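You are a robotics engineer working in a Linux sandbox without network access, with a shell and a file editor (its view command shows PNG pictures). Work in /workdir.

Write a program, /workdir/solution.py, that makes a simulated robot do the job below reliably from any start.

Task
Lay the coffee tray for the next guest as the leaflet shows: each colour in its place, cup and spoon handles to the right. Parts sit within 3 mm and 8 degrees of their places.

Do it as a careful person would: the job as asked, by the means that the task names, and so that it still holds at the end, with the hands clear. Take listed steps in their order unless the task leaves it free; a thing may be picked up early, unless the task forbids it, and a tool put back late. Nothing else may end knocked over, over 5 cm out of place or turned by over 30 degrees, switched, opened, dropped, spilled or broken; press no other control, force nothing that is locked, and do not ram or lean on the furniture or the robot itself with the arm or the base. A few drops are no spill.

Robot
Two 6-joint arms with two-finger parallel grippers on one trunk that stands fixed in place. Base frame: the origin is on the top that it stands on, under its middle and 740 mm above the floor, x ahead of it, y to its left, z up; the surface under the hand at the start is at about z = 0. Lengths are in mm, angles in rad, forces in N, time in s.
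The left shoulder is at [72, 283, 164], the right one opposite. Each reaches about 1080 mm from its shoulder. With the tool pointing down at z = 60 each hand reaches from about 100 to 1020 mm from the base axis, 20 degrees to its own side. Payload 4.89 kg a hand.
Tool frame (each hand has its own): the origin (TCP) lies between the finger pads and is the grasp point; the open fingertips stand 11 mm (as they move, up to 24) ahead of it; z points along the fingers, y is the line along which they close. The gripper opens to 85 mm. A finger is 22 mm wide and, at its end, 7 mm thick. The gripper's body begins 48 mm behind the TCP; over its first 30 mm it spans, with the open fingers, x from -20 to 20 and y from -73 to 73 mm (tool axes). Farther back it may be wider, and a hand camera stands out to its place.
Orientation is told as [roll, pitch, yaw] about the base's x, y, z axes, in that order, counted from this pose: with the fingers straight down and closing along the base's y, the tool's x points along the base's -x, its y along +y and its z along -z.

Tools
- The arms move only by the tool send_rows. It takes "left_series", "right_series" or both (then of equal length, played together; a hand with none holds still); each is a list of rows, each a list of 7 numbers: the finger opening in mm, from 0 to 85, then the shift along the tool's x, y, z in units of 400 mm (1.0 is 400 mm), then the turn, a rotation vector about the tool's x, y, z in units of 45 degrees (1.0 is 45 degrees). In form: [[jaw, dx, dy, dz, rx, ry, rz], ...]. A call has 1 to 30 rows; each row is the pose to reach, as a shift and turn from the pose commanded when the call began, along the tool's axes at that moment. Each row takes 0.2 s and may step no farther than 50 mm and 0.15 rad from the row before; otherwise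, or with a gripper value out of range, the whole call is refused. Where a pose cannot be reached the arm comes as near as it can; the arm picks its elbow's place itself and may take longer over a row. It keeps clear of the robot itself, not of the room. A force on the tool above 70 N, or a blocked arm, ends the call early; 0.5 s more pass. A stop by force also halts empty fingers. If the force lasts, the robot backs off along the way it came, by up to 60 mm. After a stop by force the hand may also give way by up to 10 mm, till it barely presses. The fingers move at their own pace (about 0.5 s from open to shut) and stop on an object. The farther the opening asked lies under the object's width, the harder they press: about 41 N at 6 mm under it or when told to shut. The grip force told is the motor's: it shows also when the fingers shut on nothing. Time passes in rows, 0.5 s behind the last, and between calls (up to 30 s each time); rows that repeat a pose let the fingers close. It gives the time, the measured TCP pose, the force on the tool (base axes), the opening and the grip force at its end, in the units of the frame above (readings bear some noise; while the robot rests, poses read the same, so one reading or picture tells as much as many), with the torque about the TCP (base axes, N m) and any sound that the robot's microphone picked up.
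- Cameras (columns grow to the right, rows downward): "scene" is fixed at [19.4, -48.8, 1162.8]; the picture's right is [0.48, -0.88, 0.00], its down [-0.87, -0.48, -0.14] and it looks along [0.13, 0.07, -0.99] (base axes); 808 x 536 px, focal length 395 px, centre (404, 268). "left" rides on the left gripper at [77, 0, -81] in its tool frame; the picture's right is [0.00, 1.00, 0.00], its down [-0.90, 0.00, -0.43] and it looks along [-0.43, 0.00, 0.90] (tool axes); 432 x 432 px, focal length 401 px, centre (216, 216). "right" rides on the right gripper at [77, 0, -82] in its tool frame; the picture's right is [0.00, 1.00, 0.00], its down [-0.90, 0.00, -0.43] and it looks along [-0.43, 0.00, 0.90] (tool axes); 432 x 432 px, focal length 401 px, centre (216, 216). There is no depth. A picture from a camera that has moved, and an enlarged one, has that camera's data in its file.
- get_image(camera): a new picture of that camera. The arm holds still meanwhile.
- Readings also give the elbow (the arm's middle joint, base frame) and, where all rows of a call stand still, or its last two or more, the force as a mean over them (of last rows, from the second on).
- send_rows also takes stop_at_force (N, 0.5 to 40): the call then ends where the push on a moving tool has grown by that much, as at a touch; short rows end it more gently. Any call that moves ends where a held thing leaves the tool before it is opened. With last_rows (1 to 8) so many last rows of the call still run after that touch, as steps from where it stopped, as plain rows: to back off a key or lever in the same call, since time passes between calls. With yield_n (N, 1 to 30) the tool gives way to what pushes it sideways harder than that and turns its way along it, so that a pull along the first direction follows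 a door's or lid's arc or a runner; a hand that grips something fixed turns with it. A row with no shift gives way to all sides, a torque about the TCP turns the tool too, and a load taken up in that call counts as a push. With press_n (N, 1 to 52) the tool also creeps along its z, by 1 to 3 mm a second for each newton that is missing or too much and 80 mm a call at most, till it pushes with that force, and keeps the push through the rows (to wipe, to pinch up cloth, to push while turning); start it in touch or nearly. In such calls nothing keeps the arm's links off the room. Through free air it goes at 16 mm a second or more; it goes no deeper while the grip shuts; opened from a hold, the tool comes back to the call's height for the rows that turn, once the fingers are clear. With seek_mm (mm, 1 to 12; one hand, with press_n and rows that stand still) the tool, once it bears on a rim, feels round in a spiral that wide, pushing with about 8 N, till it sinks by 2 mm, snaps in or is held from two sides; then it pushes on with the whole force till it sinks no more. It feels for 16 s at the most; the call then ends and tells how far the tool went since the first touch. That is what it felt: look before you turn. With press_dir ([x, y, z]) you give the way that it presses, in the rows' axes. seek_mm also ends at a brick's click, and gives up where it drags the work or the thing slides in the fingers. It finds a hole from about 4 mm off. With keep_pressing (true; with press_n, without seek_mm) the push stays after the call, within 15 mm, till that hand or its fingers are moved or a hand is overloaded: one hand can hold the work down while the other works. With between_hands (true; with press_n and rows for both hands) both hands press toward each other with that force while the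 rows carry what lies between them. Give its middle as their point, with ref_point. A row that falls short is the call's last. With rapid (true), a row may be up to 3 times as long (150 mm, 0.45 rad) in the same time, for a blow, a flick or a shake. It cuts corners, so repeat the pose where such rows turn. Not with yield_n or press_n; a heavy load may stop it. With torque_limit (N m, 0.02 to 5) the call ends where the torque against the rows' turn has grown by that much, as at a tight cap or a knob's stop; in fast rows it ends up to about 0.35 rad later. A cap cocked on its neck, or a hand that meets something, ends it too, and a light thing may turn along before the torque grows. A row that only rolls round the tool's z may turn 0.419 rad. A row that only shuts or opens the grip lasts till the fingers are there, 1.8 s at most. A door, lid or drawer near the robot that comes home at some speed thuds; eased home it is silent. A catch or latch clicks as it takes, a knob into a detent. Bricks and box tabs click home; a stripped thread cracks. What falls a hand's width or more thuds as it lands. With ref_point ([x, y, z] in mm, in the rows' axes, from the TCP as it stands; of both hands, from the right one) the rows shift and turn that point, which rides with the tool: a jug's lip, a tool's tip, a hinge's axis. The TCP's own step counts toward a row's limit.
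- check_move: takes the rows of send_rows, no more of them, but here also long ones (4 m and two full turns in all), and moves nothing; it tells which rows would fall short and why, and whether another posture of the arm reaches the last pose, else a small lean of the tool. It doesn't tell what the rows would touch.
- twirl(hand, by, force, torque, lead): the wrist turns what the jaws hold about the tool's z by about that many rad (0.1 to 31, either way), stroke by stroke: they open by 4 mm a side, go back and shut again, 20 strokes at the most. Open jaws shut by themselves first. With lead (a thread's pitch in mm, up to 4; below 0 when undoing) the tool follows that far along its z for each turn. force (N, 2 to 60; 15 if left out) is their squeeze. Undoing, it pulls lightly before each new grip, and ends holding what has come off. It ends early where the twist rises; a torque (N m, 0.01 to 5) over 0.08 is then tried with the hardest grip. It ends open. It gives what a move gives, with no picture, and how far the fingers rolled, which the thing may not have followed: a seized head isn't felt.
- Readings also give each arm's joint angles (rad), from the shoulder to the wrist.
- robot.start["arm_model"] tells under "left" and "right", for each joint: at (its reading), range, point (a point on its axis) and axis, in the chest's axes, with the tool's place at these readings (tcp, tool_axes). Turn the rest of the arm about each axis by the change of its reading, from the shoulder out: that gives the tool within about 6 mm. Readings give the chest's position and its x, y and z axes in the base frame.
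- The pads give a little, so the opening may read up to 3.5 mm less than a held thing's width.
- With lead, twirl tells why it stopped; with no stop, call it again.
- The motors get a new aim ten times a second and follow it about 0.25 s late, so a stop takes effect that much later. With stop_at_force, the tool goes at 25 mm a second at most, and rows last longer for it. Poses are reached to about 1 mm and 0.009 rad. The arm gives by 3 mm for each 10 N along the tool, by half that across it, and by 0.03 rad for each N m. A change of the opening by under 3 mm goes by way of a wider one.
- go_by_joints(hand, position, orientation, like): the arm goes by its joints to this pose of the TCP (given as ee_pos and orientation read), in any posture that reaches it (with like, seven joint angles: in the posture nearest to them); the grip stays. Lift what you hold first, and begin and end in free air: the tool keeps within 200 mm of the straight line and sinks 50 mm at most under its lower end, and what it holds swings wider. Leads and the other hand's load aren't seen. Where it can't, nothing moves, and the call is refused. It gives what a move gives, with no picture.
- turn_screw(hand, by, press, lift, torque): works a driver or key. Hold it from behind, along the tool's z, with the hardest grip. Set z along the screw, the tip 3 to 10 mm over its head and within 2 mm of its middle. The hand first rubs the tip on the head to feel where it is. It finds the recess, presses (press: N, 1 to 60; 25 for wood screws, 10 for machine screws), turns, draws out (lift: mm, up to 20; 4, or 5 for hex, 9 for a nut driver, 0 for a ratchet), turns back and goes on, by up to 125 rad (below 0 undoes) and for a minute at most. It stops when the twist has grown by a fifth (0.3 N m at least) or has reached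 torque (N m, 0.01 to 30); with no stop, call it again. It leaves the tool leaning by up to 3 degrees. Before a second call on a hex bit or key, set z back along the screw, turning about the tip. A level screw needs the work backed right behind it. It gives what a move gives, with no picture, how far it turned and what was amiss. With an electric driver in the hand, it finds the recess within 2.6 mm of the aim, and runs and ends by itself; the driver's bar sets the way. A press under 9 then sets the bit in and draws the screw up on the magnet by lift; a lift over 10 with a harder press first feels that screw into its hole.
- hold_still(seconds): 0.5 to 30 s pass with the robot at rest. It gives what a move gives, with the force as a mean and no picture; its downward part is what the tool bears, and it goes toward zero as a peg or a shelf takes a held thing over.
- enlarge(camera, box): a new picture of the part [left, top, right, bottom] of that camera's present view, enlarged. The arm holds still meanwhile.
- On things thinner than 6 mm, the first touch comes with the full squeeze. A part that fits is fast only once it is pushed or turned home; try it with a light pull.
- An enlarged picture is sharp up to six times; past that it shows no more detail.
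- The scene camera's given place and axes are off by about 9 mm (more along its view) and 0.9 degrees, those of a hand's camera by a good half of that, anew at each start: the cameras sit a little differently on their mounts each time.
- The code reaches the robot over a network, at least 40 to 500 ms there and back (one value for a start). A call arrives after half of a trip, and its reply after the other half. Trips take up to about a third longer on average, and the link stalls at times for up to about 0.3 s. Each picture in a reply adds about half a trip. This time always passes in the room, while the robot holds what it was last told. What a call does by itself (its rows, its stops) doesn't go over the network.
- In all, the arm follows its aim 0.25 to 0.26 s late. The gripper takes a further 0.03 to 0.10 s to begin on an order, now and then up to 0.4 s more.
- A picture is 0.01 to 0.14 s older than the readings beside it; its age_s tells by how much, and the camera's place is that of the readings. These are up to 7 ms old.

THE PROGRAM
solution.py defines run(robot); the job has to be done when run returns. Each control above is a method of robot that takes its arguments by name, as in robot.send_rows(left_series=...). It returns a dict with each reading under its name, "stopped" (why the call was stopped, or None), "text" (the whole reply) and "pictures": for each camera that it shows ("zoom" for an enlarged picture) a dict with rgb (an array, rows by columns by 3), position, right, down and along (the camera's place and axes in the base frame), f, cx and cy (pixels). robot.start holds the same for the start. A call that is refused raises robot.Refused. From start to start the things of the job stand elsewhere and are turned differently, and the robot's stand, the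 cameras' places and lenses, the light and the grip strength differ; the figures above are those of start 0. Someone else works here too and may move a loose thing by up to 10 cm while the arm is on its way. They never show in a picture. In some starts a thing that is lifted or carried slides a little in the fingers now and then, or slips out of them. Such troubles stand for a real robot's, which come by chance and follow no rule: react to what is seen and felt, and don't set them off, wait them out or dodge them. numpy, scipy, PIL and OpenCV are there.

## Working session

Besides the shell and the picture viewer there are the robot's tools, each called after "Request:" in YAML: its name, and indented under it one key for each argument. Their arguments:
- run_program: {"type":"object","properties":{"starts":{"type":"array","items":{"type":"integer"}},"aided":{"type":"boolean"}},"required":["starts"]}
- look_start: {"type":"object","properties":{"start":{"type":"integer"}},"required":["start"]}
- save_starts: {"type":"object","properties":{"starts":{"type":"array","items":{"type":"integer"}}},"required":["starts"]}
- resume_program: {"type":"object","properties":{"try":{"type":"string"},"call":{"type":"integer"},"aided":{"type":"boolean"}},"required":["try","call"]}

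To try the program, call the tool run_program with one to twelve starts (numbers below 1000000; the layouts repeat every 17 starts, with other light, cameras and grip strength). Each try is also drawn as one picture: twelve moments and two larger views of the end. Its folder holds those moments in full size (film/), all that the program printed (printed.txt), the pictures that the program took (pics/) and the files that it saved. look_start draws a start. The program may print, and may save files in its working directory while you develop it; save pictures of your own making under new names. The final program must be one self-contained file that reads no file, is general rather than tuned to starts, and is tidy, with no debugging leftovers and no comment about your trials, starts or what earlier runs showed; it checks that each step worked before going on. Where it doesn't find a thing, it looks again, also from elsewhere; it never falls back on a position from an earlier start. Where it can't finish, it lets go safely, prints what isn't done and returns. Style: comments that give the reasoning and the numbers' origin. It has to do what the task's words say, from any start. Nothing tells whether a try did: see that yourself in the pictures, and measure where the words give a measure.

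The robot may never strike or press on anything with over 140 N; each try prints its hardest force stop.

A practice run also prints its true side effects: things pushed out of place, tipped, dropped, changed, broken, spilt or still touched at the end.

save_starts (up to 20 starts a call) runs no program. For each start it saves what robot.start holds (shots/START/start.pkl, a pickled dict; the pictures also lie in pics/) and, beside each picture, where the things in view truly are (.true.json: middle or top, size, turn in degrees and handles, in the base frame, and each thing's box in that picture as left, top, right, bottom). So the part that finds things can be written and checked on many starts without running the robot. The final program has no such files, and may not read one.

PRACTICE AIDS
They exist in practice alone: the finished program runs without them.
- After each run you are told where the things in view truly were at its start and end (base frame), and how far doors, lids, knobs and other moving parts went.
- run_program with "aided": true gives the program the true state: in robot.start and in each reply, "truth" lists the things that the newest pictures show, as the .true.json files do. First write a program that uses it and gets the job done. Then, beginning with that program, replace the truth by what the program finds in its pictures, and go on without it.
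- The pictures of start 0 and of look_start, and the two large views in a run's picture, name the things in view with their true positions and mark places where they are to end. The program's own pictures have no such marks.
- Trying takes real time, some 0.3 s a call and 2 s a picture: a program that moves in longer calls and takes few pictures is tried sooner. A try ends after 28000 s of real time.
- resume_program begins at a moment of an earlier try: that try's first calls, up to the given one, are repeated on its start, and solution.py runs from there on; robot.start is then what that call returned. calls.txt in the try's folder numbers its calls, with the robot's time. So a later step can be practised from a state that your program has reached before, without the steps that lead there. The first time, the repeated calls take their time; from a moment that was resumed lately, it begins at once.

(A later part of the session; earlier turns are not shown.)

```bash
cd /workdir && cat src/e_job.py src/z_dev.py
```

```text
# ------------------------------------------------------------------------- finding the things

@dataclass(eq=False)
class Sort:
    """Parts that may stand in for each other."""
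    kind: Kind
    tint: np.ndarray


@dataclass(eq=False)
class Thing:
    sort: Sort
    pose: np.ndarray
    quality: float = 1.0


@dataclass(eq=False)
class Place:
    name: str
    sort: Sort
    seat: np.ndarray        # the part's pose in the tray's frame
    thing: Thing = None     # once it lies there


class Scene:
    """What is known of the table, and the looking that it takes to know it."""

    def __init__(self, robot):
        self.arms = [Arm(robot, "left"), Arm(robot, "right")]
        self.room = Room(self.arms)
        self.arm = None         # the one at work; the other is parked
        self.tray = None
        self.places = []
        self.loose = []
        self.last_seen = None   # where a part was lost from sight

    def park(self, arm):
        """Turn the arm away from the table's middle, with its hand high over everything."""
        for turn in arm.outward * np.array([1.25, 1.0, 0.7]):
            pose = tool_frame(apply(frame(arm.base * (1, 1, 0), turn), (420, 0, 450)), turn)
            if distance(arm.pose, pose) < 20:
                return
            rows = self.room.route(arm, pose)
            if rows:
                return arm.follow(rows)
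        raise Mishap("the %s arm cannot get out of the way" % arm.name)

    def use(self, arm):
        if arm is not self.arm:
            self.park(self.arms[1 - self.arms.index(arm)])
            self.arm = arm

    def free_views(self, arm, poses, points):
        return [pose for pose, gap in zip(poses, self.room.clearance(arm, poses, 85))
                if gap > 15 and self.room.in_sight(arm, pose, points).all()]

    def look_from(self, arm, poses, points):
        """Go to the first of the poses that is free and shows the points, and take a picture."""
        if not len(arm.load):
            arm.opening = 85.0
        for pose in self.free_views(arm, poses, points)[:6]:
            rows = self.room.route(arm, pose)
            if rows:
                try:
                    arm.follow(rows)
                    return arm.look()
                except Mishap as mishap:
                    log("   look_from", mishap)
                    continue
        return None

    def look_at(self, arm, target, distance):
        """A picture of a point from above, with as little turning of the hand as will do."""
        here = angles(arm.pose @ FINGERS_DOWN)[0]
        poses = [arm.viewpoint(target, distance, here + side * turn, lean)
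                 for lean in (0.15, 0.4, 0.65) for turn in np.arange(0, 3.2, 0.4) for side in (1, -1)]
        return self.look_from(arm, poses, target[None])

    def set_tray(self, tray):
        self.tray = tray
        self.room.solids["tray"] = [prism(points, tray) for points in TRAY_BLOCKS]

    def find_tray(self):
        for arm in self.arms:
            # 400 mm is well over the leaflet, the tallest thing on the table.
            arm.glide(shifted(arm.pose, (-60, 0, 400 - arm.pose[2, 3])), 40)
        # The hands start to either side of the job.
        middle = np.mean([arm.pose[1, 3] for arm in self.arms])
        poses = [frame(yaw=yaw) for yaw in np.radians(np.arange(-15, 16, 1.5))]
        for y in middle + np.array([0, -250, 250, -500, 500, -750, 750, -125, 125]):
            arm = self.arms[1] if y < 100 else self.arms[0]
            self.use(arm)
            target = np.array([330, y, 0])
            view = self.look_at(arm, target, 560)
            for _, pose in search(view, TRAY, poses, target, (200, 250), 0.3)[:1] if view else ():
                score, tray = refine(view, TRAY, pose, on_table(pose))
                log("tray", round(score, 2), tray[:3, 3])
                if score > 0.45:
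                    self.set_tray(tray)
                    # The wall, and what stands beyond the job's left end: a lampshade of 110 mm,
                    # and further on taller things.
                    self.room.solids["wall"] = [prism(block(100, 3000, 0, 3000, (AREA_X[1] + 100, 0)), tray)]
                    self.room.solids["beyond"] = [
                        prism(block(500, 500, 0, height, (0, AREA_Y[1] + 500 + gap)), tray)
                        for gap, height in ((5, 115), (180, 320))]
                    # Until the leaflet is measured, all the room where it may stand is barred.
                    self.room.solids["leaflet"] = [
                        leaflet_solid(tray @ frame((TRAY_HALF[0] + 10, 0, 0)), 110)]
                    return
        raise Mishap("the tray was not found")

    def calibrate(self, arm):
        """Find the camera's true mount from views of the tray at several turns and leans."""
        middle = apply(self.tray, (0, 0, TRAY_TOP))
        if norm(middle[:2] - arm.base[:2]) > 800:
            return
        self.use(arm)
        facing = np.arctan2(*(middle - arm.base)[1::-1])
        for _ in range(2):
            views = []
            for along, turn, lean, far in ((-70, 0, 0.15, 380), (70, -0.9, 0.6, 330), (0, -1.9, 0.45, 240),
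                                           (-90, 0, 0.45, 230), (100, 0.2, 0.3, 260), (0, 1.7, 0.5, 330)):
                target = apply(self.tray, (0, along * arm.outward, TRAY_TOP))
                poses = [arm.viewpoint(target, far + more, facing + turn * less * arm.outward, lean + tilt)
                         for less in (1, 0.8, 0.5) for more in (0, 60) for tilt in (0, 0.2, -0.2)]
                views.append(self.look_from(arm, poses, target[None]))
            views = [view for view in views if view]
            if len(views) < 4:
                return
            tray, match = calibrate(views, self.tray)
            log(arm.name, len(views), round(match, 2), tray[:3, 3], round(angles(tray)[0], 4), arm.mount[:3, 3], rotvec(arm.mount) * 1000)
            if match > 0.6:
                arm.tray = tray
                return self.set_tray(tray)
            arm.mount = np.eye(4)
            self.refind_tray()

    def move_tray(self, tray):
        """The arm at work has seen the tray at another pose; what lies in it has moved along."""
        move = tray @ inv(self.tray if self.arm.tray is None else self.arm.tray)
        log("TRAY MOVED", (move @ self.tray - self.tray)[:2, 3], np.degrees(angles(move)[0]).round(2))
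        self.set_tray(move @ self.tray)
        for arm in self.arms:
            arm.tray = None if arm.tray is None else move @ arm.tray
        for place in self.places:
            if place.thing:
                self.put(place.thing, move @ place.thing.pose)

    def refind_tray(self):
        view = self.look_at(self.arm, self.tray[:3, 3], 430)
        poses = [frame(yaw=angles(self.tray)[0] + yaw)
                 for yaw in np.radians(np.arange(-30, 31, 1.5))]
        hits = search(view, TRAY, poses, self.tray[:3, 3], (120, 120), 0.2) if view else []
        if not hits:
            raise Mishap("the tray is not to be seen")
        log("refind tray", hits[0][0])
        self.move_tray(follow_tray(refine(view, TRAY, hits[0][1], on_table(hits[0][1]))[1], view, 1.0))

    def read_leaflet(self):
        """Measure where the leaflet stands, and list the places with the colours that it shows."""
        arm, heading = self.arm, angles(self.tray)[0]
        poses = [frame((0, 0, 0), heading + yaw) @ frame((0, 100, 0))
                 for yaw in np.radians(np.arange(-20, 21, 2))]
        for y, far in ((-100, 380), (-100, 470), (0, 420), (-200, 420)):
            target = apply(self.tray, (190, y, 45))
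            view = self.look_from(arm, [arm.viewpoint(target, far, heading + yaw, lean)
                                        for yaw in (0, 0.3, -0.3) for lean in (0.75, 0.6)],
                                  apply(self.tray, [(100, y, 40)]))
            hits = search(view, LEAFLET, poses, target * (1, 1, 0), (80, 150), 0.7) if view else []
            if hits:
                break
        else:
            raise Mishap("the leaflet was not found")
        pose = refine(view, LEAFLET, hits[0][1], on_table(hits[0][1]))[1]
        zoom = arm.enlarge(view, apply(pose @ PANEL, (0, 0, 0)), 75)
        score, pose = refine(zoom, LEAFLET, pose, on_table(pose))
        log("leaflet", round(hits[0][0], 2), round(score, 2), apply(pose, (96.5, 0, 0)))
        self.room.solids["leaflet"] = [leaflet_solid(pose)]

        panel = pose @ PANEL
        paper = zoom.colour(apply(panel, grid((-100, 0, 100), (-215, 215))))
        white = self.white(view) * paper.mean() / self.white(view).mean()
        for kind, seats in STEPS:
            sort = Sort(kind, kind.tint)
            for number, (x, y) in enumerate(seats, 1):
                if kind.tint is None:
                    printed = zoom.colour(apply(panel, grid(x + np.arange(-2, 3), y + np.arange(-6, 7))))
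                    # The paper is about twice as bright as the table.
                    sort = Sort(kind, tint(printed, white) + (0, 0, 0.65))
                    log(kind.name, sort.tint)
                name = kind.name if len(seats) == 1 else "%s %d" % (kind.name, number)
                self.places.append(Place(name, sort, frame((x, y, kind.floor), HANDLE_RIGHT)))

    def cells(self, spacing):
        """Points all over the free table."""
        cells = grid(np.arange(*AREA_X, spacing), np.arange(*AREA_Y, spacing))
        cells = apply(self.tray, cells[(abs(cells[:, :2]) > TRAY_HALF).any(1)])
        feet = [(arm.base * (1, 1, 0), arm.base, 100) for arm in self.arms]
        return cells[gaps(cells + (0, 0, 20), self.room.solids["leaflet"] + self.room.solids["wall"],
                          MAST + feet) > 15]

    def white(self, view):
        """The table's colour in this view; if it shows too little of it, as it was last seen."""
        cells = self.cells(15)
        cells = cells[self.room.in_sight(view.arm, view.tool, cells, 0.52)]
        if view.shows(cells).sum() > 20 or view.arm.white is None:
            view.arm.white = view.colour(cells) if len(cells) else np.median(view.rgb, axis=(0, 1))
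        return view.arm.white

    def put(self, thing, pose):
        thing.pose = pose
        self.room.solids[thing] = [prism(hull, pose) for hull in thing.sort.kind.shape.hulls]

    def forget(self, thing):
        self.room.solids.pop(thing, None)
        if thing in self.loose:
            self.loose.remove(thing)

    def wanted(self, sort):
        return sum(place.sort is sort and not place.thing for place in self.places)

    def missing(self):
        return [place for place in self.places if not place.thing and self.wanted(place.sort)
                > sum(thing.sort is place.sort for thing in self.loose)]

    def judge(self, view, white, kind, score, pose):
        """The thing that a fit stands for; its quality tells how well outline and colour agree."""
        seen = tint(view.colour(apply(pose, kind.patch)), white)
        sort = max((place.sort for place in self.places if place.sort.kind is kind),
                   key=lambda sort: likeness(seen, sort.tint))
        return Thing(sort, pose, score * np.sqrt(np.nan_to_num(likeness(seen, sort.tint))))

    def sightings(self, view, white, kind):
        """The parts of a kind that a view seems to show, on the table or on their stand."""
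        camera = view.pose
        far = -camera[2, 3] / camera[2, 2]
        height = -min((points[:, 2].min() for points in kind.stand), default=0)
        poses = [frame((0, 0, height), angles(self.tray)[0] + HANDLE_RIGHT + turn)
                 for turn in ((0, -0.06, 0.06, -0.12, 0.12) if kind.stand else (0,))]
        found = []
        for score, pose in search(view, CUP_RIM if kind is CUP else kind.shape, poses,
                                  apply(camera, (0, 0, far)), (0.62 * far,) * 2, 0.33):
            x, y, _ = apply(inv(self.tray), pose[:3, 3])
            if (AREA_X[0] < x < AREA_X[1] - 15 and AREA_Y[0] < y < AREA_Y[1]
                    and (abs(x) > TRAY_HALF[0] + 10 or abs(y) > TRAY_HALF[1] + 10)
                    and self.room.in_sight(view.arm, view.tool, apply(pose, [kind.middle]), 0.52)[0]
                    and self.judge(view, white, kind, score, pose).quality > 0.22):
                found.append(self.judge(view, white, kind, *sharpen(view, kind, pose)))
        return [thing for thing in found if thing.quality > 0.25]

    def notice(self, view):
        """Bring the list of loose parts up to date with a view of the table."""
        arm, white = view.arm, self.white(view)
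        for thing in list(self.loose):
            kind = thing.sort.kind
            if (self.room.in_sight(arm, view.tool, apply(thing.pose, kind.points)).all()
                    and locate(view, kind, thing.pose, 6)[0] < 0.25):
                self.forget(thing)
        kinds = {place.sort.kind for place in self.places if not place.thing}
        found = [thing for kind in kinds for thing in self.sightings(view, white, kind)]
        # Round things pass for each other; where sightings coincide, the best one is believed.
        for thing in sorted(found, key=lambda thing: -thing.quality):
            kind = thing.sort.kind
            same = [other for other in self.loose if norm(thing.pose[:2, 3] - other.pose[:2, 3]) < 28]
            if any(other.quality > thing.quality - 0.1 or other.sort is thing.sort for other in same):
                continue
            # From afar, any strip or blotch can look somewhat like a part; enlarged, it does not.
            if thing.quality < 0.65 or kind is SPOON:
                if not any(place.sort is thing.sort for place in self.missing()):
                    continue
                zoom = arm.enlarge(view, apply(thing.pose, kind.middle), 25 + abs(kind.points).max())
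                before = thing.quality
                thing = self.judge(zoom, white, kind, *locate(zoom, kind, thing.pose, 6))
                log("   zoom", zoom.index, kind.name, round(before, 2), round(thing.quality, 2), thing.pose[:2, 3])
            if thing.quality > 0.35:
                for other in same:
                    self.forget(other)
                self.loose.append(thing)
                self.put(thing, thing.pose)
                self.room.solids.setdefault("stands", []).extend(prism(points, thing.pose) for points in kind.stand)
                log("   seen", view.index, kind.name, round(thing.quality, 2), thing.pose[:2, 3])

    def survey(self, far):
        """Look over the table until all the parts that are still wanted have been seen."""
        cells = self.cells(30) + (0, 0, 25)
        unseen = np.ones(len(cells), bool)
        for own_side in (True, False):
            for arm in sorted(self.arms, key=lambda arm: arm is not self.arm):
                if arm.tray is None:
                    continue
                untried = unseen & (norm(cells[:, :2] - arm.base[:2], axis=1) < 950)
                if own_side and all(other.tray is not None for other in self.arms):
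< truncated lines 293-359 >
...None)
        free = np.flatnonzero(clear(poses) > 1.5)
        # The gap under the fingertips is small by design, so room is judged a little higher up.
        beside = np.minimum(clear([above(poses[i], 8) for i in free]), 10)
        over = np.minimum(clear([above(poses[i], 70) for i in free]), 15)
        for index, room in zip(free, 1.5 * beside + over):
            if room > 10:
                pose = poses[index]
                turn = arm.posture(pose)[1] - np.arctan2(*(pose[:3, 3] - arm.base)[1::-1])
                tried = sum(np.exp(-(distance(pose, other) / 30) ** 2) for other in self.barred)
                best = min(best, (30 - room + 0.7 * abs(turn) + 15 * tried, index))
        return best

    def plan(self, thing, place, ignore):
        """The best way for the arm at work to grip a part and lay it, or None."""
        kind, goal = thing.sort.kind, self.goal(place)
        spins = SPINS if kind.round else SPINS[:1]
        best = np.inf, None
        for grip in sorted(kind.grips, key=lambda grip: grip.cost):
            if grip.cost >= best[0]:
                break
            picks = [thing.pose @ spin @ grip.pose for spin in spins]
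            cost, first = self.best_pose(picks, grip.width + PLAY, ignore)
            if grip.cost + cost < best[0]:
                more, last = self.best_pose([goal @ spin @ grip.pose for spin in spins],
                                            grip.width + PLAY, ignore)
                if grip.cost + cost + more < best[0]:
                    best = (grip.cost + cost + more,
                            Plan(grip, picks[first], spins[last] @ inv(spins[first])))
        log("plan", self.arm.name, round(best[0], 1), best[1] and (np.degrees(angles(best[1].pose @ FINGERS_DOWN)).round(), np.degrees(angles(goal @ best[1].spin @ inv(thing.pose) @ best[1].pose @ FINGERS_DOWN)).round()))
        return best[1]

    def choose(self, thing, place):
        """Put the nearest arm to work that can do it, and return its plan."""
        arms = sorted((arm for arm in self.arms if arm.tray is not None),
                      key=lambda arm: norm(thing.pose[:2, 3] - arm.base[:2]))
        for ignore, arm in itertools.product(((thing,), (thing, "beyond")), arms):
            self.use(arm)
            plan = self.plan(thing, place, ignore)
            if plan:
                return plan
        raise Mishap("neither hand can grip it and lay it")

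    def approach(self, thing, plan):
        """Bring the open fingers over the part, look at it closely and correct the plan."""
        arm, kind = self.arm, thing.sort.kind
        arm.opening = min(plan.grip.width + PLAY, 85)
        tips = apply(plan.pose, oblong(11, 0, tip_lead(plan.grip.width)))[:, 2].min()
        ready = apply(thing.pose, kind.points)[:, 2].max() + 8 - tips
        # Below 85 mm the fingers could meet a part that someone has moved there.
        self.room.travel(arm, above(plan.pose, max(85 - tips, ready + 12)))
        if arm.feel(above(plan.pose, ready), 5):
            raise Mishap("something is in the way")
        view = arm.look()
        view.level = thing.pose[2, 3] + kind.sunk - 0.1
        score, seen = locate(view, kind, thing.pose, 10, from_above=False)
        move = seen @ inv(thing.pose)
        log("  close", view.index, round(score, 2), seen[:3, 3], (seen - thing.pose)[:2, 3], round(np.degrees(angles(seen)[0]), 1), err(kind, seen))
        # A cup that has been moved may have been turned too.
        if (score < 0.45 or self.judge(view, self.white(view), kind, score, seen).sort is not thing.sort
                or kind is CUP and distance(seen, thing.pose) > 4):
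            raise Mishap("it is not where it was seen")
        plan.pose = move @ plan.pose
        self.put(thing, seen)
        arm.glide(above(plan.pose, ready - 4))

    def grasp(self, thing, plan):
        """Grip the part and lift it; returns its pose in the tool's frame."""
        arm, kind = self.arm, thing.sort.kind
        if arm.feel(plan.pose, 4):
            raise Mishap("the fingers touched something")
        # 6 mm under the part's width gives the full squeeze.
        arm.set_fingers(plan.grip.width - 8)
        off = apply(inv(plan.pose), arm.pose[:3, 3])
        log("  grip", arm.width, off)
        if not self.holds(plan):
            raise Mishap("the grip missed")
        # The fingers centre the part between them, but leave the tool's other errors as they are.
        held = shifted(inv(plan.pose) @ thing.pose, -off * (1, 0, 1))
        arm.carry(kind, held)
        self.forget(thing)
        arm.glide(above(arm.aim, 22 + max((points[:, 2].max() for points in kind.stand), default=0)), 10)
        return held

    def holds(self, plan):
        # The soft pads make the opening read up to 3.5 mm under the part's width.
        return max(plan.grip.width - 6, 2) < self.arm.width < plan.grip.width + 4

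    def tray_in(self, view, spread):
        """The tray's pose in a close view of it, or None if it is not where it should be."""
        shown = view.open
        for place in self.places:
            if place.thing:
                view.hide(place.sort.kind.shape, place.thing.pose, 2)
        tray = follow_tray(view.arm.tray, view, spread)
        match = tray_match(tray, view)
        view.open = shown
        log("  tray", round(match, 2), (tray - view.arm.tray)[:2, 3], np.degrees(angles(tray)[0]).round(2))
        return tray if match > 0.5 else None

    def insert(self, place, plan, held):
        """Carry the part to its seat and lower it in; returns its pose there."""
        arm, kind = self.arm, place.sort.kind
        depth, fresh = kind.brim - kind.floor, False
        for _ in range(4):
            self.room.travel(arm, above(self.goal(place) @ plan.spin @ inv(held), depth + HOVER))
            view = arm.look()
            if not self.holds(plan):
                raise Mishap("it slipped out of the fingers")
            score, seen = locate_in_hand(view, kind, held)
            log("  held", view.index, round(score, 2), (seen - held)[:3, 3], np.degrees(rotvec(seen @ inv(held))).round(1), arm.width, err(kind, view.tool @ seen))
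            if score > 0.3:
                held = seen
                arm.carry(kind, held)
            view.hide(kind.shape, view.tool @ held, 2)
            if self.tray_in(view, 0.5) is not None or fresh:
                pose = self.goal(place) @ plan.spin @ inv(held)
                if self.lower(pose, depth):
                    return pose @ held
                arm.glide(above(pose, depth + HOVER), 10)
            # The tray is loose; someone, or the feeling for the seat, may have shifted it.
            self.refind_tray()
            fresh = True
        raise Mishap("it would not go into its seat")

    def lower(self, pose, depth):
        """Lower the held part through the seat's edge, `depth` over pose; True if it got in."""
        arm = self.arm
        for height in (depth + 8, depth + 3):
            arm.glide(above(pose, height), 8)
        log("  over", (arm.pose - pose)[:3, 3], (arm.aim - pose)[:3, 3])
        touched = arm.feel(above(pose, -3), 1.5)
        log("  down", touched, (arm.pose - pose)[:3, 3])
        # From this height down the seat guides the part, and it settles when let go.
        inside = pose[2, 3] + 0.6 * depth
        if touched and arm.pose[2, 3] > inside:
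            # The seats leave a millimetre of play, and the arm may be off by as much.
            arm.send([arm.aim] * 3, press_n=5, seek_mm=3, press_dir=(-arm.aim[2, :3]).tolist())
            log("  seek", (arm.pose - pose)[:3, 3])
        return arm.pose[2, 3] < inside

    def let_go(self, width):
        arm = self.arm
        arm.set_fingers(width + PLAY)
        arm.load = np.zeros((0, 4))
        arm.glide(above(arm.aim, 60), 15)

    def inspect(self, place):
        """Look from above whether the part is properly in its place; if not, it counts as loose."""
        thing, kind = place.thing, place.sort.kind
        view = self.look_at(self.arm, apply(self.goal(place), kind.middle), 220)
        if view is None:
            raise Mishap("its place is not to be seen")
        tray = self.tray_in(view, 1.5)
        if tray is None:
            self.refind_tray()
        elif distance(tray, self.arm.tray) > 0.8:
            self.move_tray(tray)
        goal = self.goal(place)
        view.level = goal[2, 3] + kind.brim - kind.floor
        score, pose = locate(view, kind, goal, 10)
        off = inv(goal) @ pose
        log("  laid", view.index, round(score, 2), (pose - goal)[:2, 3], round(np.degrees(angles(off)[0]), 1), err(kind, pose))
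        self.put(thing, pose)
        # The task allows 3 mm and 8 degrees; the rest is left for the error of measuring.
        if score > 0.4 and norm(off[:2, 3]) < 2.4 and abs(angles(off)[0]) < np.radians(6):
            return
        place.thing = None
        if score > 0.4:
            self.loose.append(thing)
        else:
            self.forget(thing)
            self.last_seen = goal[:3, 3]
        raise Mishap("it does not sit in its place")

    def put_back(self, thing, plan, held):
        """Set the held part down where it was taken from."""
        pose, depth = thing.pose @ inv(held), thing.sort.kind.sunk + 8
        self.room.travel(self.arm, above(pose, depth + HOVER))
        self.lower(pose, depth)
        self.loose.append(thing)
        self.put(thing, thing.pose)

    def attempt(self, place):
        """One try at laying a part. Whatever happens, the hand is empty and raised after it."""
        thing = self.find(place.sort)
        plan, held = self.choose(thing, place), None
        try:
            self.approach(thing, plan)
            held = self.grasp(thing, plan)
            self.put(thing, self.insert(place, plan, held))
            place.thing = thing
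        except Mishap:
            self.forget(thing)
            self.last_seen = (thing.pose if held is None else self.arm.pose)[:3, 3] * (1, 1, 0)
            self.barred.append(plan.pose if held is None else self.goal(place) @ plan.spin @ inv(held))
            if held is not None and self.holds(plan):
                self.put_back(thing, plan, held)
            raise
        finally:
            self.let_go(plan.grip.width)
        self.inspect(place)

    def lay(self, place):
        for _ in range(4):
            try:
                return self.attempt(place)
            except NotFound:
                log("NOT FOUND")
                return
            except Mishap as mishap:
                log("MISHAP", mishap)


def run(robot):
    job = Job(robot)
    job.find_tray()
    first = job.arm
    job.calibrate(first)
    job.read_leaflet()
    job.calibrate(job.arms[1 - job.arms.index(first)])
    job.survey(480)
    finish(job)


def finish(job):
    for place in job.places:
        if place.thing: continue
        log("==", place.name)
        checkpoint(job)
        if place.sort.kind is LID and not job.places[job.places.index(place) - 1].thing: continue
        job.lay(place)
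    job.park(job.arm)
    print("not done:", [place.name for place in job.places if not place.thing])


# ======================= DEV HARNESS =======================
import pickle as _pickle, sys as _sys, time as _time, traceback as _tb
_real_run = run
_LOG = {'views': [], 'calls': [], 'states': {}}
_out = open('dev.txt', 'w') if __name__ != 'core' else _sys.stdout
_print = print
_clock = [0]
def log(*a):
    _print('%6.1f' % _clock[0], *a, file=_out, flush=True)
def print(*a):
    log('PRINT', *a); _print(*a)
_NAMES = {'tea packet': 'tea packet', 'capsule': 'coffee capsule', 'milk pot': 'milk pot', 'sugar pot': 'sugar pot', 'lid': 'sugar pot lid', 'cup': 'espresso cup', 'spoon': 'espresso spoon'}
_truth = [None]
def err(kind, pose):
    mid = apply(pose, kind.middle)
    c = [t for t in _truth[0] or [] if t['name'] == _NAMES[kind.name]]
    if not c: return ''
    t = min(c, key=lambda t: norm(mid - t['centre']))
    return 'TRUE-est %s yaw %s tilt %s' % ((t['centre'] - mid).round(1), '' if kind.round else round(float(np.degrees(wrap(np.radians(t['yaw']) - angles(pose)[0]))), 1), t.get('tilt'))
import io as _io, base64 as _b64
_NAMED = {k: v for k, v in list(globals().items()) if isinstance(v, (Kind, Shape)) or (isinstance(v, type) and v.__module__ == __name__)}
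def checkpoint(job):
    if __name__ == 'core': return
    robot = job.arms[0].robot
    class P(_pickle.Pickler):
        def persistent_id(s, o):
            if o is robot: return 'robot'
            for k, v in _NAMED.items():
                if v is o: return k
    f = _io.BytesIO(); P(f).dump(job); _LOG['states'][robot.n] = f.getvalue(); log('   checkpoint', robot.n)
def _restore(robot, data):
    class U(_pickle.Unpickler):
        def persistent_load(s, k): return robot if k == 'robot' else _NAMED[k]
    return U(_io.BytesIO(data)).load()
_RESUME = None; _MAX = 520
class _Proxy:
    def __init__(s, r): s._r = r; s.start = r.start; s.Refused = r.Refused; s.n = 0
    def __getattr__(s, k):
        f = getattr(s._r, k)
        def g(**kw):
            s.n += 1
            r = f(**kw)
            if 'clock' in r: _clock[0] = r['clock']
            if r.get('stopped') and not ('stop_at_force' in kw and 'force' in r['stopped'][:60]): log('   call', s.n, k, 'STOPPED', r['stopped'][:300])
            if k == 'send_rows':
                known = ('clock', 'left_', 'right_', 'chest', 'head pan')
                extra = [l for l in r['text'].split('\n') if not l.startswith(known) and 'joints allow a turn' not in l and not (r.get('stopped') and r['stopped'] in l)]
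                if extra: log('   call', s.n, 'SAYS', str(extra)[:300])
            _LOG['calls'].append((s.n, k, kw, {a: b for a, b in r.items() if a not in ('pictures',)}))
            s.last = r
            if r.get('pictures'): _truth[0] = r.get('truth')
            if s.n > _MAX: raise SystemError("too many calls")
            return r
        return g
_vi = View.__init__
def _vinit(self, picture, arm):
    _vi(self, picture, arm)
    if __name__ == 'core': return
    self.index = len(_LOG['views'])
    _LOG['views'].append(dict(picture=picture, arm=arm.name, tool=arm.pose, width=arm.width, mount=arm.mount, call=arm.robot.n,
        truth=arm.robot.last.get('truth'), caller=[f.name for f in _tb.extract_stack()[-7:-1]], tray=arm.tray))
View.__init__ = _vinit
def run(robot):
    np.set_printoptions(precision=2, suppress=True, linewidth=170)
    t = _time.time(); c = _time.process_time()
    try:
        p = _Proxy(robot)
        if _RESUME:
            p.n = _RESUME[0]; finish(_restore(p, _b64.b64decode(_RESUME[1])))
        else: _real_run(p)
    except Exception:
        log(_tb.format_exc()); _print(_tb.format_exc()[-600:])
    _LOG['start'] = robot.start
    _pickle.dump(_LOG, open('log.pkl', 'wb'))
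    _print('real %.0f cpu %.0f views %d' % (_time.time() - t, _time.process_time() - c, len(_LOG['views'])))
```

```bash
cd /workdir && sed -n 285,365p src/e_job.py
```

```text
        cells = self.cells(30) + (0, 0, 25)
        unseen = np.ones(len(cells), bool)
        for own_side in (True, False):
            for arm in sorted(self.arms, key=lambda arm: arm is not self.arm):
                if arm.tray is None:
                    continue
                untried = unseen & (norm(cells[:, :2] - arm.base[:2], axis=1) < 950)
                if own_side and all(other.tray is not None for other in self.arms):
                    untried &= cells[:, 1] * arm.outward > -40
                while untried.sum() > (12 if own_side else 0) and self.missing():
                    self.use(arm)
                    target, view = self.look_over(arm, cells[untried], far)
                    if view:
                        self.notice(view)
                        unseen &= ~self.room.in_sight(arm, arm.pose, cells)
                    untried &= unseen & (norm(cells - target, axis=1) > 70)

    def look_over(self, arm, cells, far):
        """A picture that takes in as many of the cells as it can, and the cell that it aims at."""
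        crowd = np.exp(-(norm(cells[:, None] - cells, axis=-1) / (0.35 * far)) ** 4).sum(1)
        target, here = cells[crowd.argmax()], angles(arm.pose @ FINGERS_DOWN)[0]
        poses = self.free_views(arm, [arm.viewpoint(target, far, yaw, lean) for lean in (0.1, 0.35)
                                      for yaw in np.arange(12) * np.pi / 6], target[None])
        poses.sort(key=lambda pose: 4 * abs(arm.posture(pose)[1] - here)
                   - self.room.in_sight(arm, pose, cells).sum())
        return target, self.look_from(arm, poses, target[None])

    def find(self, sort):
        """A loose part of this sort; if none is known, looks where one was lost, then everywhere."""
        for attempt in range(4):
            things = [thing for thing in self.loose if thing.sort is sort]
            if things:
                return max(things, key=lambda thing: thing.quality)
            if attempt == 0 and self.last_seen is not None:
                view = self.look_at(self.arm, self.last_seen, 380)
                if view:
                    self.notice(view)
            elif 0 < attempt < 2:
                self.survey(480 if attempt == 1 else 360)
        raise NotFound("it was not found")


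# ----------------------------------------------------------------------------- laying the tray

SPINS = [frame(yaw=yaw) for yaw in np.arange(24) * np.pi / 12]
PLAY = 14.0     # the fingers open this much wider than the part, to pass it without touching
HOVER = 22.0    # a held part waits this high over its seat's edge, so the camera sees the seat


@dataclass(eq=False)
class Plan:
    grip: Grip
    pose: np.ndarray        # of the tool at the pick
    spin: np.ndarray        # how a round part is turned in its seat


class Job(Scene):
    def __init__(self, robot):
        super().__init__(robot)
        self.barred = []        # tool poses that were tried in vain

    def goal(self, place):
        """Where the part has to go, as the arm at work measures it."""
        goal = self.arm.tray @ place.seat
        pot = next(other.thing for other in self.places if other.sort.kind is POT)
        if place.sort.kind is LID:
            goal[:2, 3] = pot.pose[:2, 3]
        return goal

    def best_pose(self, poses, opening, ignore):
        """(cost, index) of the tool pose with the most room round it and over it."""
        def clear(poses):
            return self.room.clearance(arm, poses, opening, np.zeros((0, 4)), ignore)

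        arm, best = self.arm, (np.inf, None)
        free = np.flatnonzero(clear(poses) > 1.5)
        # The gap under the fingertips is small by design, so room is judged a little higher up.
        beside = np.minimum(clear([above(poses[i], 8) for i in free]), 10)
        over = np.minimum(clear([above(poses[i], 70) for i in free]), 15)
        for index, room in zip(free, 1.5 * beside + over):
            if room > 10:
```

```bash
cd /workdir && cat src/c_vision.py
```

```text
# ------------------------------------------------------------------------------------- vision

# China and steel stand out from wood most in blue.
PALENESS = unit(np.array([0.1, 0.6, 1.0]))


def camera_frame(picture):
    pose = frame(picture["position"])
    left, _, right = np.linalg.svd(np.c_[picture["right"], picture["down"], picture["along"]])
    pose[:3, :3] = left @ right
    return pose


class View:
    """A picture from a hand camera, whose given pose is corrected by the arm's calibration."""

    def __init__(self, picture, arm):
        self.arm, self.tool = arm, arm.pose
        self.rgb = picture["rgb"].astype(np.float32)
        self.given = camera_frame(picture)
        self.f = picture["f"]
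        self.centre = np.array([picture["cx"], picture["cy"]]) - 0.5
        self.size = np.array(self.rgb.shape[1::-1])
        # The square root evens out the contrast of edges in light and dark places.
        self.tones = 16 * np.sqrt(self.rgb + 4)
        self._measure_edges()
        self.open = self._open_pixels(arm.width)
        self.level = -np.inf    # silhouettes below this height are sunk in a seat

    @property
    def pose(self):
        return self.given @ self.arm.mount

    def project(self, points, pose=None):
        local = apply(inv(self.pose if pose is None else pose), points)
        return local[..., :2] / np.maximum(local[..., 2:], 1) * self.f + self.centre

    def pixel_size(self, point):
        return norm(point - self.pose[:3, 3]) / self.f

    def _measure_edges(self):
        """Per pixel, as complex numbers of length 0 to 1: the way in which it gets darker, and,
        with the angle doubled, the way in which any colour changes."""
        dx = ndimage.gaussian_filter(self.tones, (1, 1, 0), order=(0, 1, 0))
        dy = ndimage.gaussian_filter(self.tones, (1, 1, 0), order=(1, 0, 0))
        gradient = dx + 1j * dy
        power = (abs(gradient) ** 2).sum(-1)
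        # Most of any picture is plain, so the median tells the grain.
        self.grain = np.sqrt(np.median(power))
        power += (2 + 2 * self.grain) ** 2
        self.darkening = (-gradient @ PALENESS / np.sqrt(power)).astype(np.complex64)
        self.flow = ((gradient ** 2).sum(-1) / power).astype(np.complex64)

    def _open_pixels(self, width):
        """The pixels that the hand's own fingers leave free."""
        free = np.ones(self.rgb.shape[:2], np.uint8)
        lead = tip_lead(width)
        for side in (-1, 1):
            finger = np.vstack([oblong(12, 4.7, lead + 1, (0, side * (width / 2 + 3.5))),
                                oblong(14, 14, -30, (0, side * (width / 2 + 13)))])
            corners = self.project(apply(self.tool, finger)).round().astype(np.int32)
            cv2.fillConvexPoly(free, cv2.convexHull(corners), 0)
        return cv2.erode(free, np.ones((5, 5), np.uint8), borderValue=0) > 0

    def hide(self, shape, pose, margin):
        """Leave the pixels of a thing, and so many mm round it, out of what is measured next."""
        covered = np.zeros(self.open.shape, np.uint8)
        for hull in shape.hulls:
            if (apply(inv(self.pose) @ pose, hull)[:, 2] > 30).all():
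                corners = self.project(apply(pose, hull)).round().astype(np.int32)
                cv2.fillConvexPoly(covered, cv2.convexHull(corners), 1)
        size = 2 * int(margin / self.pixel_size(pose[:3, 3])) + 1
        self.open = self.open & (cv2.dilate(covered, np.ones((size, size), np.uint8)) == 0)

    def at(self, image, pixels):
        index = np.clip(np.rint(pixels).astype(int), 0, self.size - 1)
        return image[index[..., 1], index[..., 0]]

    def shows(self, points):
        return self.at(self.open, self.project(points))

    def colour(self, points):
        """Median colour at those of the points that are in the picture."""
        points = points[self.shows(points)]
        if not len(points):
            return np.full(3, np.nan)
        return np.median(self.at(self.rgb, self.project(points)), axis=0)

    def find_edges(self, pixels, normals, reach, darkening=False):
        """Distance along each normal to the strongest edge within reach, and its strength."""
        steps = np.arange(-reach - 2, reach + 2.25, 0.5)
        line = (pixels[:, None] + normals[:, None] * steps[:, None]).astype(np.float32)
        tones = cv2.remap(self.tones, line[..., 0], line[..., 1], cv2.INTER_LINEAR,
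                          borderMode=cv2.BORDER_REPLICATE)
        slope = 2 * ndimage.gaussian_filter1d(tones, 1.5, axis=1, order=1)
        strength = -slope @ PALENESS if darkening else norm(slope, axis=-1)
        peaks = np.zeros_like(strength)
        peaks[:, 1:-1] = strength[:, 1:-1] * ((strength[:, 1:-1] >= strength[:, :-2])
                                              & (strength[:, 1:-1] > strength[:, 2:]))
        best = (peaks * np.exp(-(steps / reach) ** 2 / 2))[:, 3:-3].argmax(1) + 3
        rows = np.arange(len(best))
        before, peak, after = (strength[rows, best + k] for k in (-1, 0, 1))
        between = np.clip((before - after) / np.minimum(before - 2 * peak + after, -1e-6), -1, 1)
        return steps[best] + between / 4, peaks[rows, best]


def along_polygon(corners, pixels, spacing):
    """Evenly spaced points of a closed polygon, with the outward normals of its picture."""
    sides = np.roll(pixels, -1, 0) - pixels
    lengths = norm(sides, axis=1)
    ends = np.cumsum(lengths)
    spacing = max(spacing, ends[-1] / 500)
    run = np.arange(min(spacing, ends[-1]) / 2, ends[-1], spacing)
    side = np.searchsorted(ends, run)
    share = 1 - (ends[side] - run) / lengths[side]
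    points = corners[side] + share[:, None] * (np.roll(corners, -1, 0) - corners)[side]
    turning = np.sign((pixels[:, 0] * sides[:, 1] - pixels[:, 1] * sides[:, 0]).sum())
    return points, turning * unit(sides[side, ::-1] * (1, -1))


def outline(shape, pose, view, spacing=4.0):
    """Points (in the thing's frame) on the edges that the view should show, and their normals."""
    camera = inv(pose) @ view.pose
    hulls = []
    for piece in shape.hulls:
        pixels = view.project(piece, camera)
        corners = cv2.convexHull(pixels.astype(np.float32), returnPoints=False)[:, 0]
        hulls.append((piece[corners], pixels[corners]))
    found = []
    for index, (corners, pixels) in enumerate(hulls):
        points, normals = along_polygon(corners, pixels, spacing)
        outside = view.project(points, camera) + 0.5 * normals
        bare = apply(pose, points)[:, 2] > view.level
        for _, other in hulls[:index] + hulls[index + 1:]:
            sides, rays = np.roll(other, -1, 0) - other, outside[:, None] - other
            bare &= (sides[:, 0] * rays[..., 1] - sides[:, 1] * rays[..., 0] < 0).any(1)
        found.append((points[bare], normals[bare]))
    for faces, outward in ((shape.faces, 1), (shape.holes, -1)):
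        for face in faces:
            if shape.pale or camera[2, 3] > face[0, 2]:
                points, normals = along_polygon(face, view.project(face, camera), spacing)
                found.append((points, outward * normals))
    return np.vstack([f[0] for f in found]), np.vstack([f[1] for f in found])


def scores_of(view, shape, pose, shifts, spacing=4.0, share=0.7):
    """How well the picture's edges follow the outline at each shift: near 1 on it, 0 off it.

    An outline of which less than `share` is in sight must not score fully on its few points.
    """
    points, normals = outline(shape, pose, view, spacing)
    pixels = view.project(apply(pose, points) + shifts[:, None])
    ways = normals[:, 0] - 1j * normals[:, 1]
    if shape.pale:
        match = (view.at(view.darkening, pixels) * ways).real
        match *= abs(match)
    else:
        match = (view.at(view.flow, pixels) * ways ** 2).real
    # Points of a rare direction weigh more, or any straight edge would pass for a long thing.
    weights = ((normals @ normals.T) ** 16).sum(1) ** -0.5
    seen = view.at(view.open, pixels) * weights
    return (match * seen).sum(-1) / np.maximum(seen.sum(-1), share * weights.sum())


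def score_of(view, shape, pose, share=0.7):
    return float(scores_of(view, shape, pose, np.zeros((1, 3)), share=share)[0])


def search(view, shape, poses, middle, half, least):
    """Slide the poses over the table within `half` of `middle`; good fits as (score, pose).

    An outline changes with the line of sight, so it is drawn anew for each tile.
    """
    reach = np.vstack(shape.hulls + shape.faces)
    spacing = max(4.0, np.ptp(reach, axis=0).max() / view.pixel_size(middle) / 12)
    step = 1.5 * view.pixel_size(middle)
    tiles = np.ceil(np.array(half) / (40 * step)).astype(int)
    tile = np.array(half) / tiles
    shifts = grid(*(np.arange(-h, h, step) for h in tile))
    hits = []
    for centre in middle + grid(*(h * (2 * np.arange(n) + 1 - n) for h, n in zip(tile, tiles))):
        centre[2] = 0
        inside = shifts[view.shows(centre + shifts + apply(poses[0], reach.mean(0)) * (0, 0, 1))]
        for pose in poses if len(inside) else ():
            pose = shifted(pose, centre)
            # A sparse outline weeds out most places before the whole one is tried.
            rough = scores_of(view, shape, pose, inside, 3 * spacing)
            likely = inside[np.argsort(-rough)[:min(150, (rough > 0.6 * least).sum())]]
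            hits += [(score, shifted(pose, shift)) for score, shift
                     in zip(scores_of(view, shape, pose, likely, spacing), likely) if score > least]
    best = []
    for score, pose in sorted(hits, key=lambda hit: -hit[0]):
        if all(norm(pose[:2, 3] - other[:2, 3]) > 12 for _, other in best):
            best.append((score, pose))
    return best


def fit_edges(model, spread, reaches):
    """Parameters (starting from 0) that draw a model onto the edges of pictures.

    model(parameters) gives per picture (view, place, normals, darkening), where place(parameters)
    are the pixels of its outline points. spread is how far each parameter is expected to be off.
    """
    spread = np.asarray(spread, float)
    values = np.zeros(len(spread))
    for reach in reaches:
        slopes, misses = [], []
        for view, place, normals, darkening in model(values):
            pixels = place(values)
            offset, strength = view.find_edges(pixels, normals, reach, darkening)
            good = view.at(view.open, pixels) & (strength > 2 + 2 * view.grain)
            slopes.append(np.stack([((place(values + 1e-3 * change) - pixels) * normals).sum(1)
                                    for change in np.diag(spread)], 1)[good] / 1e-3)
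            misses.append(offset[good])
        slopes, misses = np.vstack(slopes), np.concatenate(misses)
        # Reweighted least squares: edges that belong to something else lose their say.
        change = np.zeros(len(spread))
        for scale in np.geomspace(reach, max(reach / 5, 0.5), 6):
            weights = 1 / (1 + ((misses - slopes @ change) / scale) ** 2) ** 2
            change = np.linalg.solve(slopes.T @ (slopes * weights[:, None]) + np.eye(len(spread)),
                                     slopes.T @ (weights * misses) - values / spread)
        values = values + change * spread
    return values


def refine(view, shape, pose, moves, reaches=(5, 3, 2), share=0.7):
    """The pose, corrected by the given moves, that fits the view's edges; and its score.

    moves is (axes, spread): a frame, and the expected error of a shift along and a turn about its
    x, y and z axes, 0 for what cannot change.
    """
    axes, spread = moves[0], np.array(moves[1], float)
    free, back = spread > 0, inv(axes) @ pose

    def posed(values):
        change = np.zeros(6)
        change[free] = values
        return axes @ frame(change[:3], *change[:2:-1]) @ back

    def model(values):
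        points, normals = outline(shape, posed(values), view)
        return [(view, lambda v: view.project(apply(posed(v), points)), normals, shape.pale)]

    pose = posed(fit_edges(model, spread[free], reaches))
    return score_of(view, shape, pose, share), pose


def on_table(pose, turning=True):
    """The moves of a thing that rests on a level surface."""
    return frame(pose[:3, 3]), (5, 5, 0, 0, 0, 0.1 if turning else 0)


def tint(colour, white):
    """A colour against the grey table's, as logarithms: red to green, blue to green, brightness."""
    logs = np.log(np.maximum(colour / white, 0.02))
    return np.array([logs[0] - logs[1], logs[2] - logs[1], logs.mean()])


def likeness(seen, wanted):
    """From 0 to 1. Shade and gloss change a tint's strength and brightness more than its hue."""
    chroma = complex(*wanted[:2])
    miss = (seen[..., 0] + 1j * seen[..., 1] - chroma) * np.exp(-1j * np.angle(chroma))
    return np.exp(-((miss.real / (0.15 + 0.25 * abs(chroma))) ** 2
                    + (miss.imag / (0.15 + 0.08 * abs(chroma))) ** 2
                    + ((seen[..., 2] - wanted[2]) / 0.5) ** 2) / 2)


def sharpen(view, kind, pose):
    """(score, pose) of a resting part, from a rough sighting in a view from above."""
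    if kind is not CUP:
        return refine(view, kind.shape, pose, on_table(pose, not kind.round), (3, 2))
    pose = refine(view, CUP_RIM, pose, on_table(pose, False), (3, 2))[1]
    poses = [pose @ frame(yaw=yaw) for yaw in np.radians(np.arange(0, 360, 2))]
    scores = np.array([score_of(view, CUP_HANDLE, pose) for pose in poses])
    log("     handle", scores.max().round(2), np.roll(scores, -scores.argmax())[10:-10].max().round(2))
    return refine(view, CUP_TOP, poses[scores.argmax()], on_table(pose), (3, 2))


def locate(view, kind, pose, within, from_above=True):
    """(score, pose) of a resting part that is expected within so many mm of a pose.

    Only a view from above shows where a cup's handle points.
    """
    start = shifted(pose, -pose[:3, 3] * (1, 1, 0))
    turns = (0,) if kind.round or kind is CUP else (0, -0.04, 0.04, -0.08, 0.08)
    hits = search(view, CUP_RIM if kind is CUP and from_above else kind.shape,
                  [frame(yaw=turn) @ start for turn in turns], pose[:3, 3], (within, within), 0.25)
    if not hits:
        return 0.0, pose
    if kind is CUP and not from_above:
        return refine(view, kind.shape, hits[0][1], on_table(hits[0][1], False), (3, 2))
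    return sharpen(view, kind, hits[0][1])


def locate_in_hand(view, kind, held):
    """(score, pose in the tool's frame) of a gripped part.

    Between flat pads it can slide along the tool's x and z and turn about its y, nothing else.
    """
    pads = view.tool @ frame((0, 0, tip_lead(view.arm.width) - 10))
    firm = refine(view, kind.shape, view.tool @ held, (pads, (0.6, 0.4, 0.2, 0, 0.003, 0)), (5, 3, 2), 0.4)
    slides = np.array([(x, 0, z) for x in np.arange(-10, 10.1, 0.7) for z in np.arange(-6, 16.1, 0.7)])
    shifts = slides @ pads[:3, :3].T
    options = []
    for turn in np.radians(np.arange(-30, 31, 3)):
        pose = pads @ frame(pitch=turn) @ inv(pads) @ firm[1]
        scores = scores_of(view, kind.shape, pose, shifts, 6.0, 0.4) - 0.003 * norm(slides, axis=1)
        options.append((scores.max() - 0.2 * abs(turn), shifted(pose, shifts[scores.argmax()])))
    slid = refine(view, kind.shape, options[len(options) // 2][1],
                  (pads, (0.7, 0.3, 0.7, 0, 0.003, 0)), (3, 2), 0.4)
    turned = refine(view, kind.shape, max(options, key=lambda option: option[0])[1],
                    (pads, (0.7, 0.3, 0.7, 0, 0.03, 0)), (3, 2), 0.4)
    log("     in hand", *["%.2f %s %.1f |" % (s, (inv(view.tool) @ p - held)[:3, 3].round(1), np.degrees(rotvec(inv(view.tool) @ p @ inv(held)))[1]) for s, p in (firm, slid, turned)])
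    # More freedom always fits a little better, so a slip is believed only on clear evidence.
    score, pose = max(zip((firm, slid, turned), (0, 0.06, 0.13)), key=lambda fit: fit[0][0] - fit[1])[0]
    return score, inv(view.tool) @ pose


def tray_edges(tray, view):
    """The tray's sharpest edges, with normals that point from light to dark.

    A recess shows its pale floor: bounded by the rim on the camera's side, and by the foot of the
    wall on the far side.
    """
    camera = inv(tray) @ view.pose
    found = []
    for seat, radius in RECESSES:
        rim = ring(radius, TRAY_TOP, seat)
        near = (rim[:, :2] - seat) @ unit(camera[:2, 3] - seat) / radius
        rim[near < 0, 2] = SEAT_FLOOR
        flat = view.project(ring(radius, TRAY_TOP, seat), camera)
        sides = np.roll(flat, -1, 0) - np.roll(flat, 1, 0)
        normals = unit(sides[:, ::-1] * (1, -1))
        normals *= np.sign((normals * (flat - flat.mean(0))).sum(1, keepdims=True))
        found.append((rim[abs(near) > 0.3], normals[abs(near) > 0.3]))
    # The slots and the tray itself are dark; the wooden holder and pegs are light.
    dark = Shape([block(*TRAY_HALF, 0, TRAY_RIM - 0.5)], [oblong(*SLOT_HALF, HOLDER_TOP, slot) for slot in SLOTS])
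    light = Shape([], [oblong(*HOLDER_HALF, HOLDER_TOP, SLOTS[1])] + [oblong(2.7, 2.8, PEG_TOP, peg) for peg in PEGS])
    for shape, spacing, sign in ((dark, 8.0, -1), (light, 6.0, 1)):
        points, normals = outline(shape, tray, view, spacing)
        found.append((points, sign * normals))
    return np.vstack([f[0] for f in found]), np.vstack([f[1] for f in found])


def calibrate(views, tray):
    """Solve for the camera's mount and the tray's pose together, from views at several turns."""
    arm = views[0].arm
    first_mount = arm.mount

    def unpack(values):
        return (first_mount @ frame(values[:3], *values[3:6]),
                tray @ frame((*values[6:8], 0), values[8]))

    def model(values):
        arm.mount, pose = unpack(values)
        for view in views:
            points, normals = tray_edges(pose, view)

            def place(v, view=view, points=points):
                mount, pose = unpack(v)
                return view.project(apply(pose, points), view.given @ mount)
            yield view, place, normals, True

    # The mount is off by about 5 mm and half a degree.
    values = fit_edges(model, [6] * 3 + [0.01] * 3 + [8, 8, 0.03], (14, 10, 6, 4, 3, 2))
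    arm.mount, tray = unpack(values)
    return tray, min(tray_match(tray, view) for view in views)


def follow_tray(tray, view, spread):
    """The tray's pose as this view shows it, if it is about `spread` mm off at most."""
    def posed(values):
        return tray @ frame((*values[:2], 0), values[2])

    def model(values):
        points, normals = tray_edges(posed(values), view)
        return [(view, lambda v: view.project(apply(posed(v), points)), normals, True)]

    return posed(fit_edges(model, (spread, spread, spread / 200), (3 + 3 * spread, 3, 2)))


def tray_match(tray, view):
    """The share of the tray's visible edges that lie within 0.8 mm of where they should."""
    points, normals = tray_edges(tray, view)
    points = apply(tray, points)
    pixels = view.project(points)
    offset, strength = view.find_edges(pixels, normals, 4, darkening=True)
    seen = view.at(view.open, pixels)
    close = abs(offset) < 0.8 * view.f / norm(points - view.pose[:3, 3], axis=1)
    return (close & (strength > 3) & seen).sum() / max(seen.sum(), 10)
```

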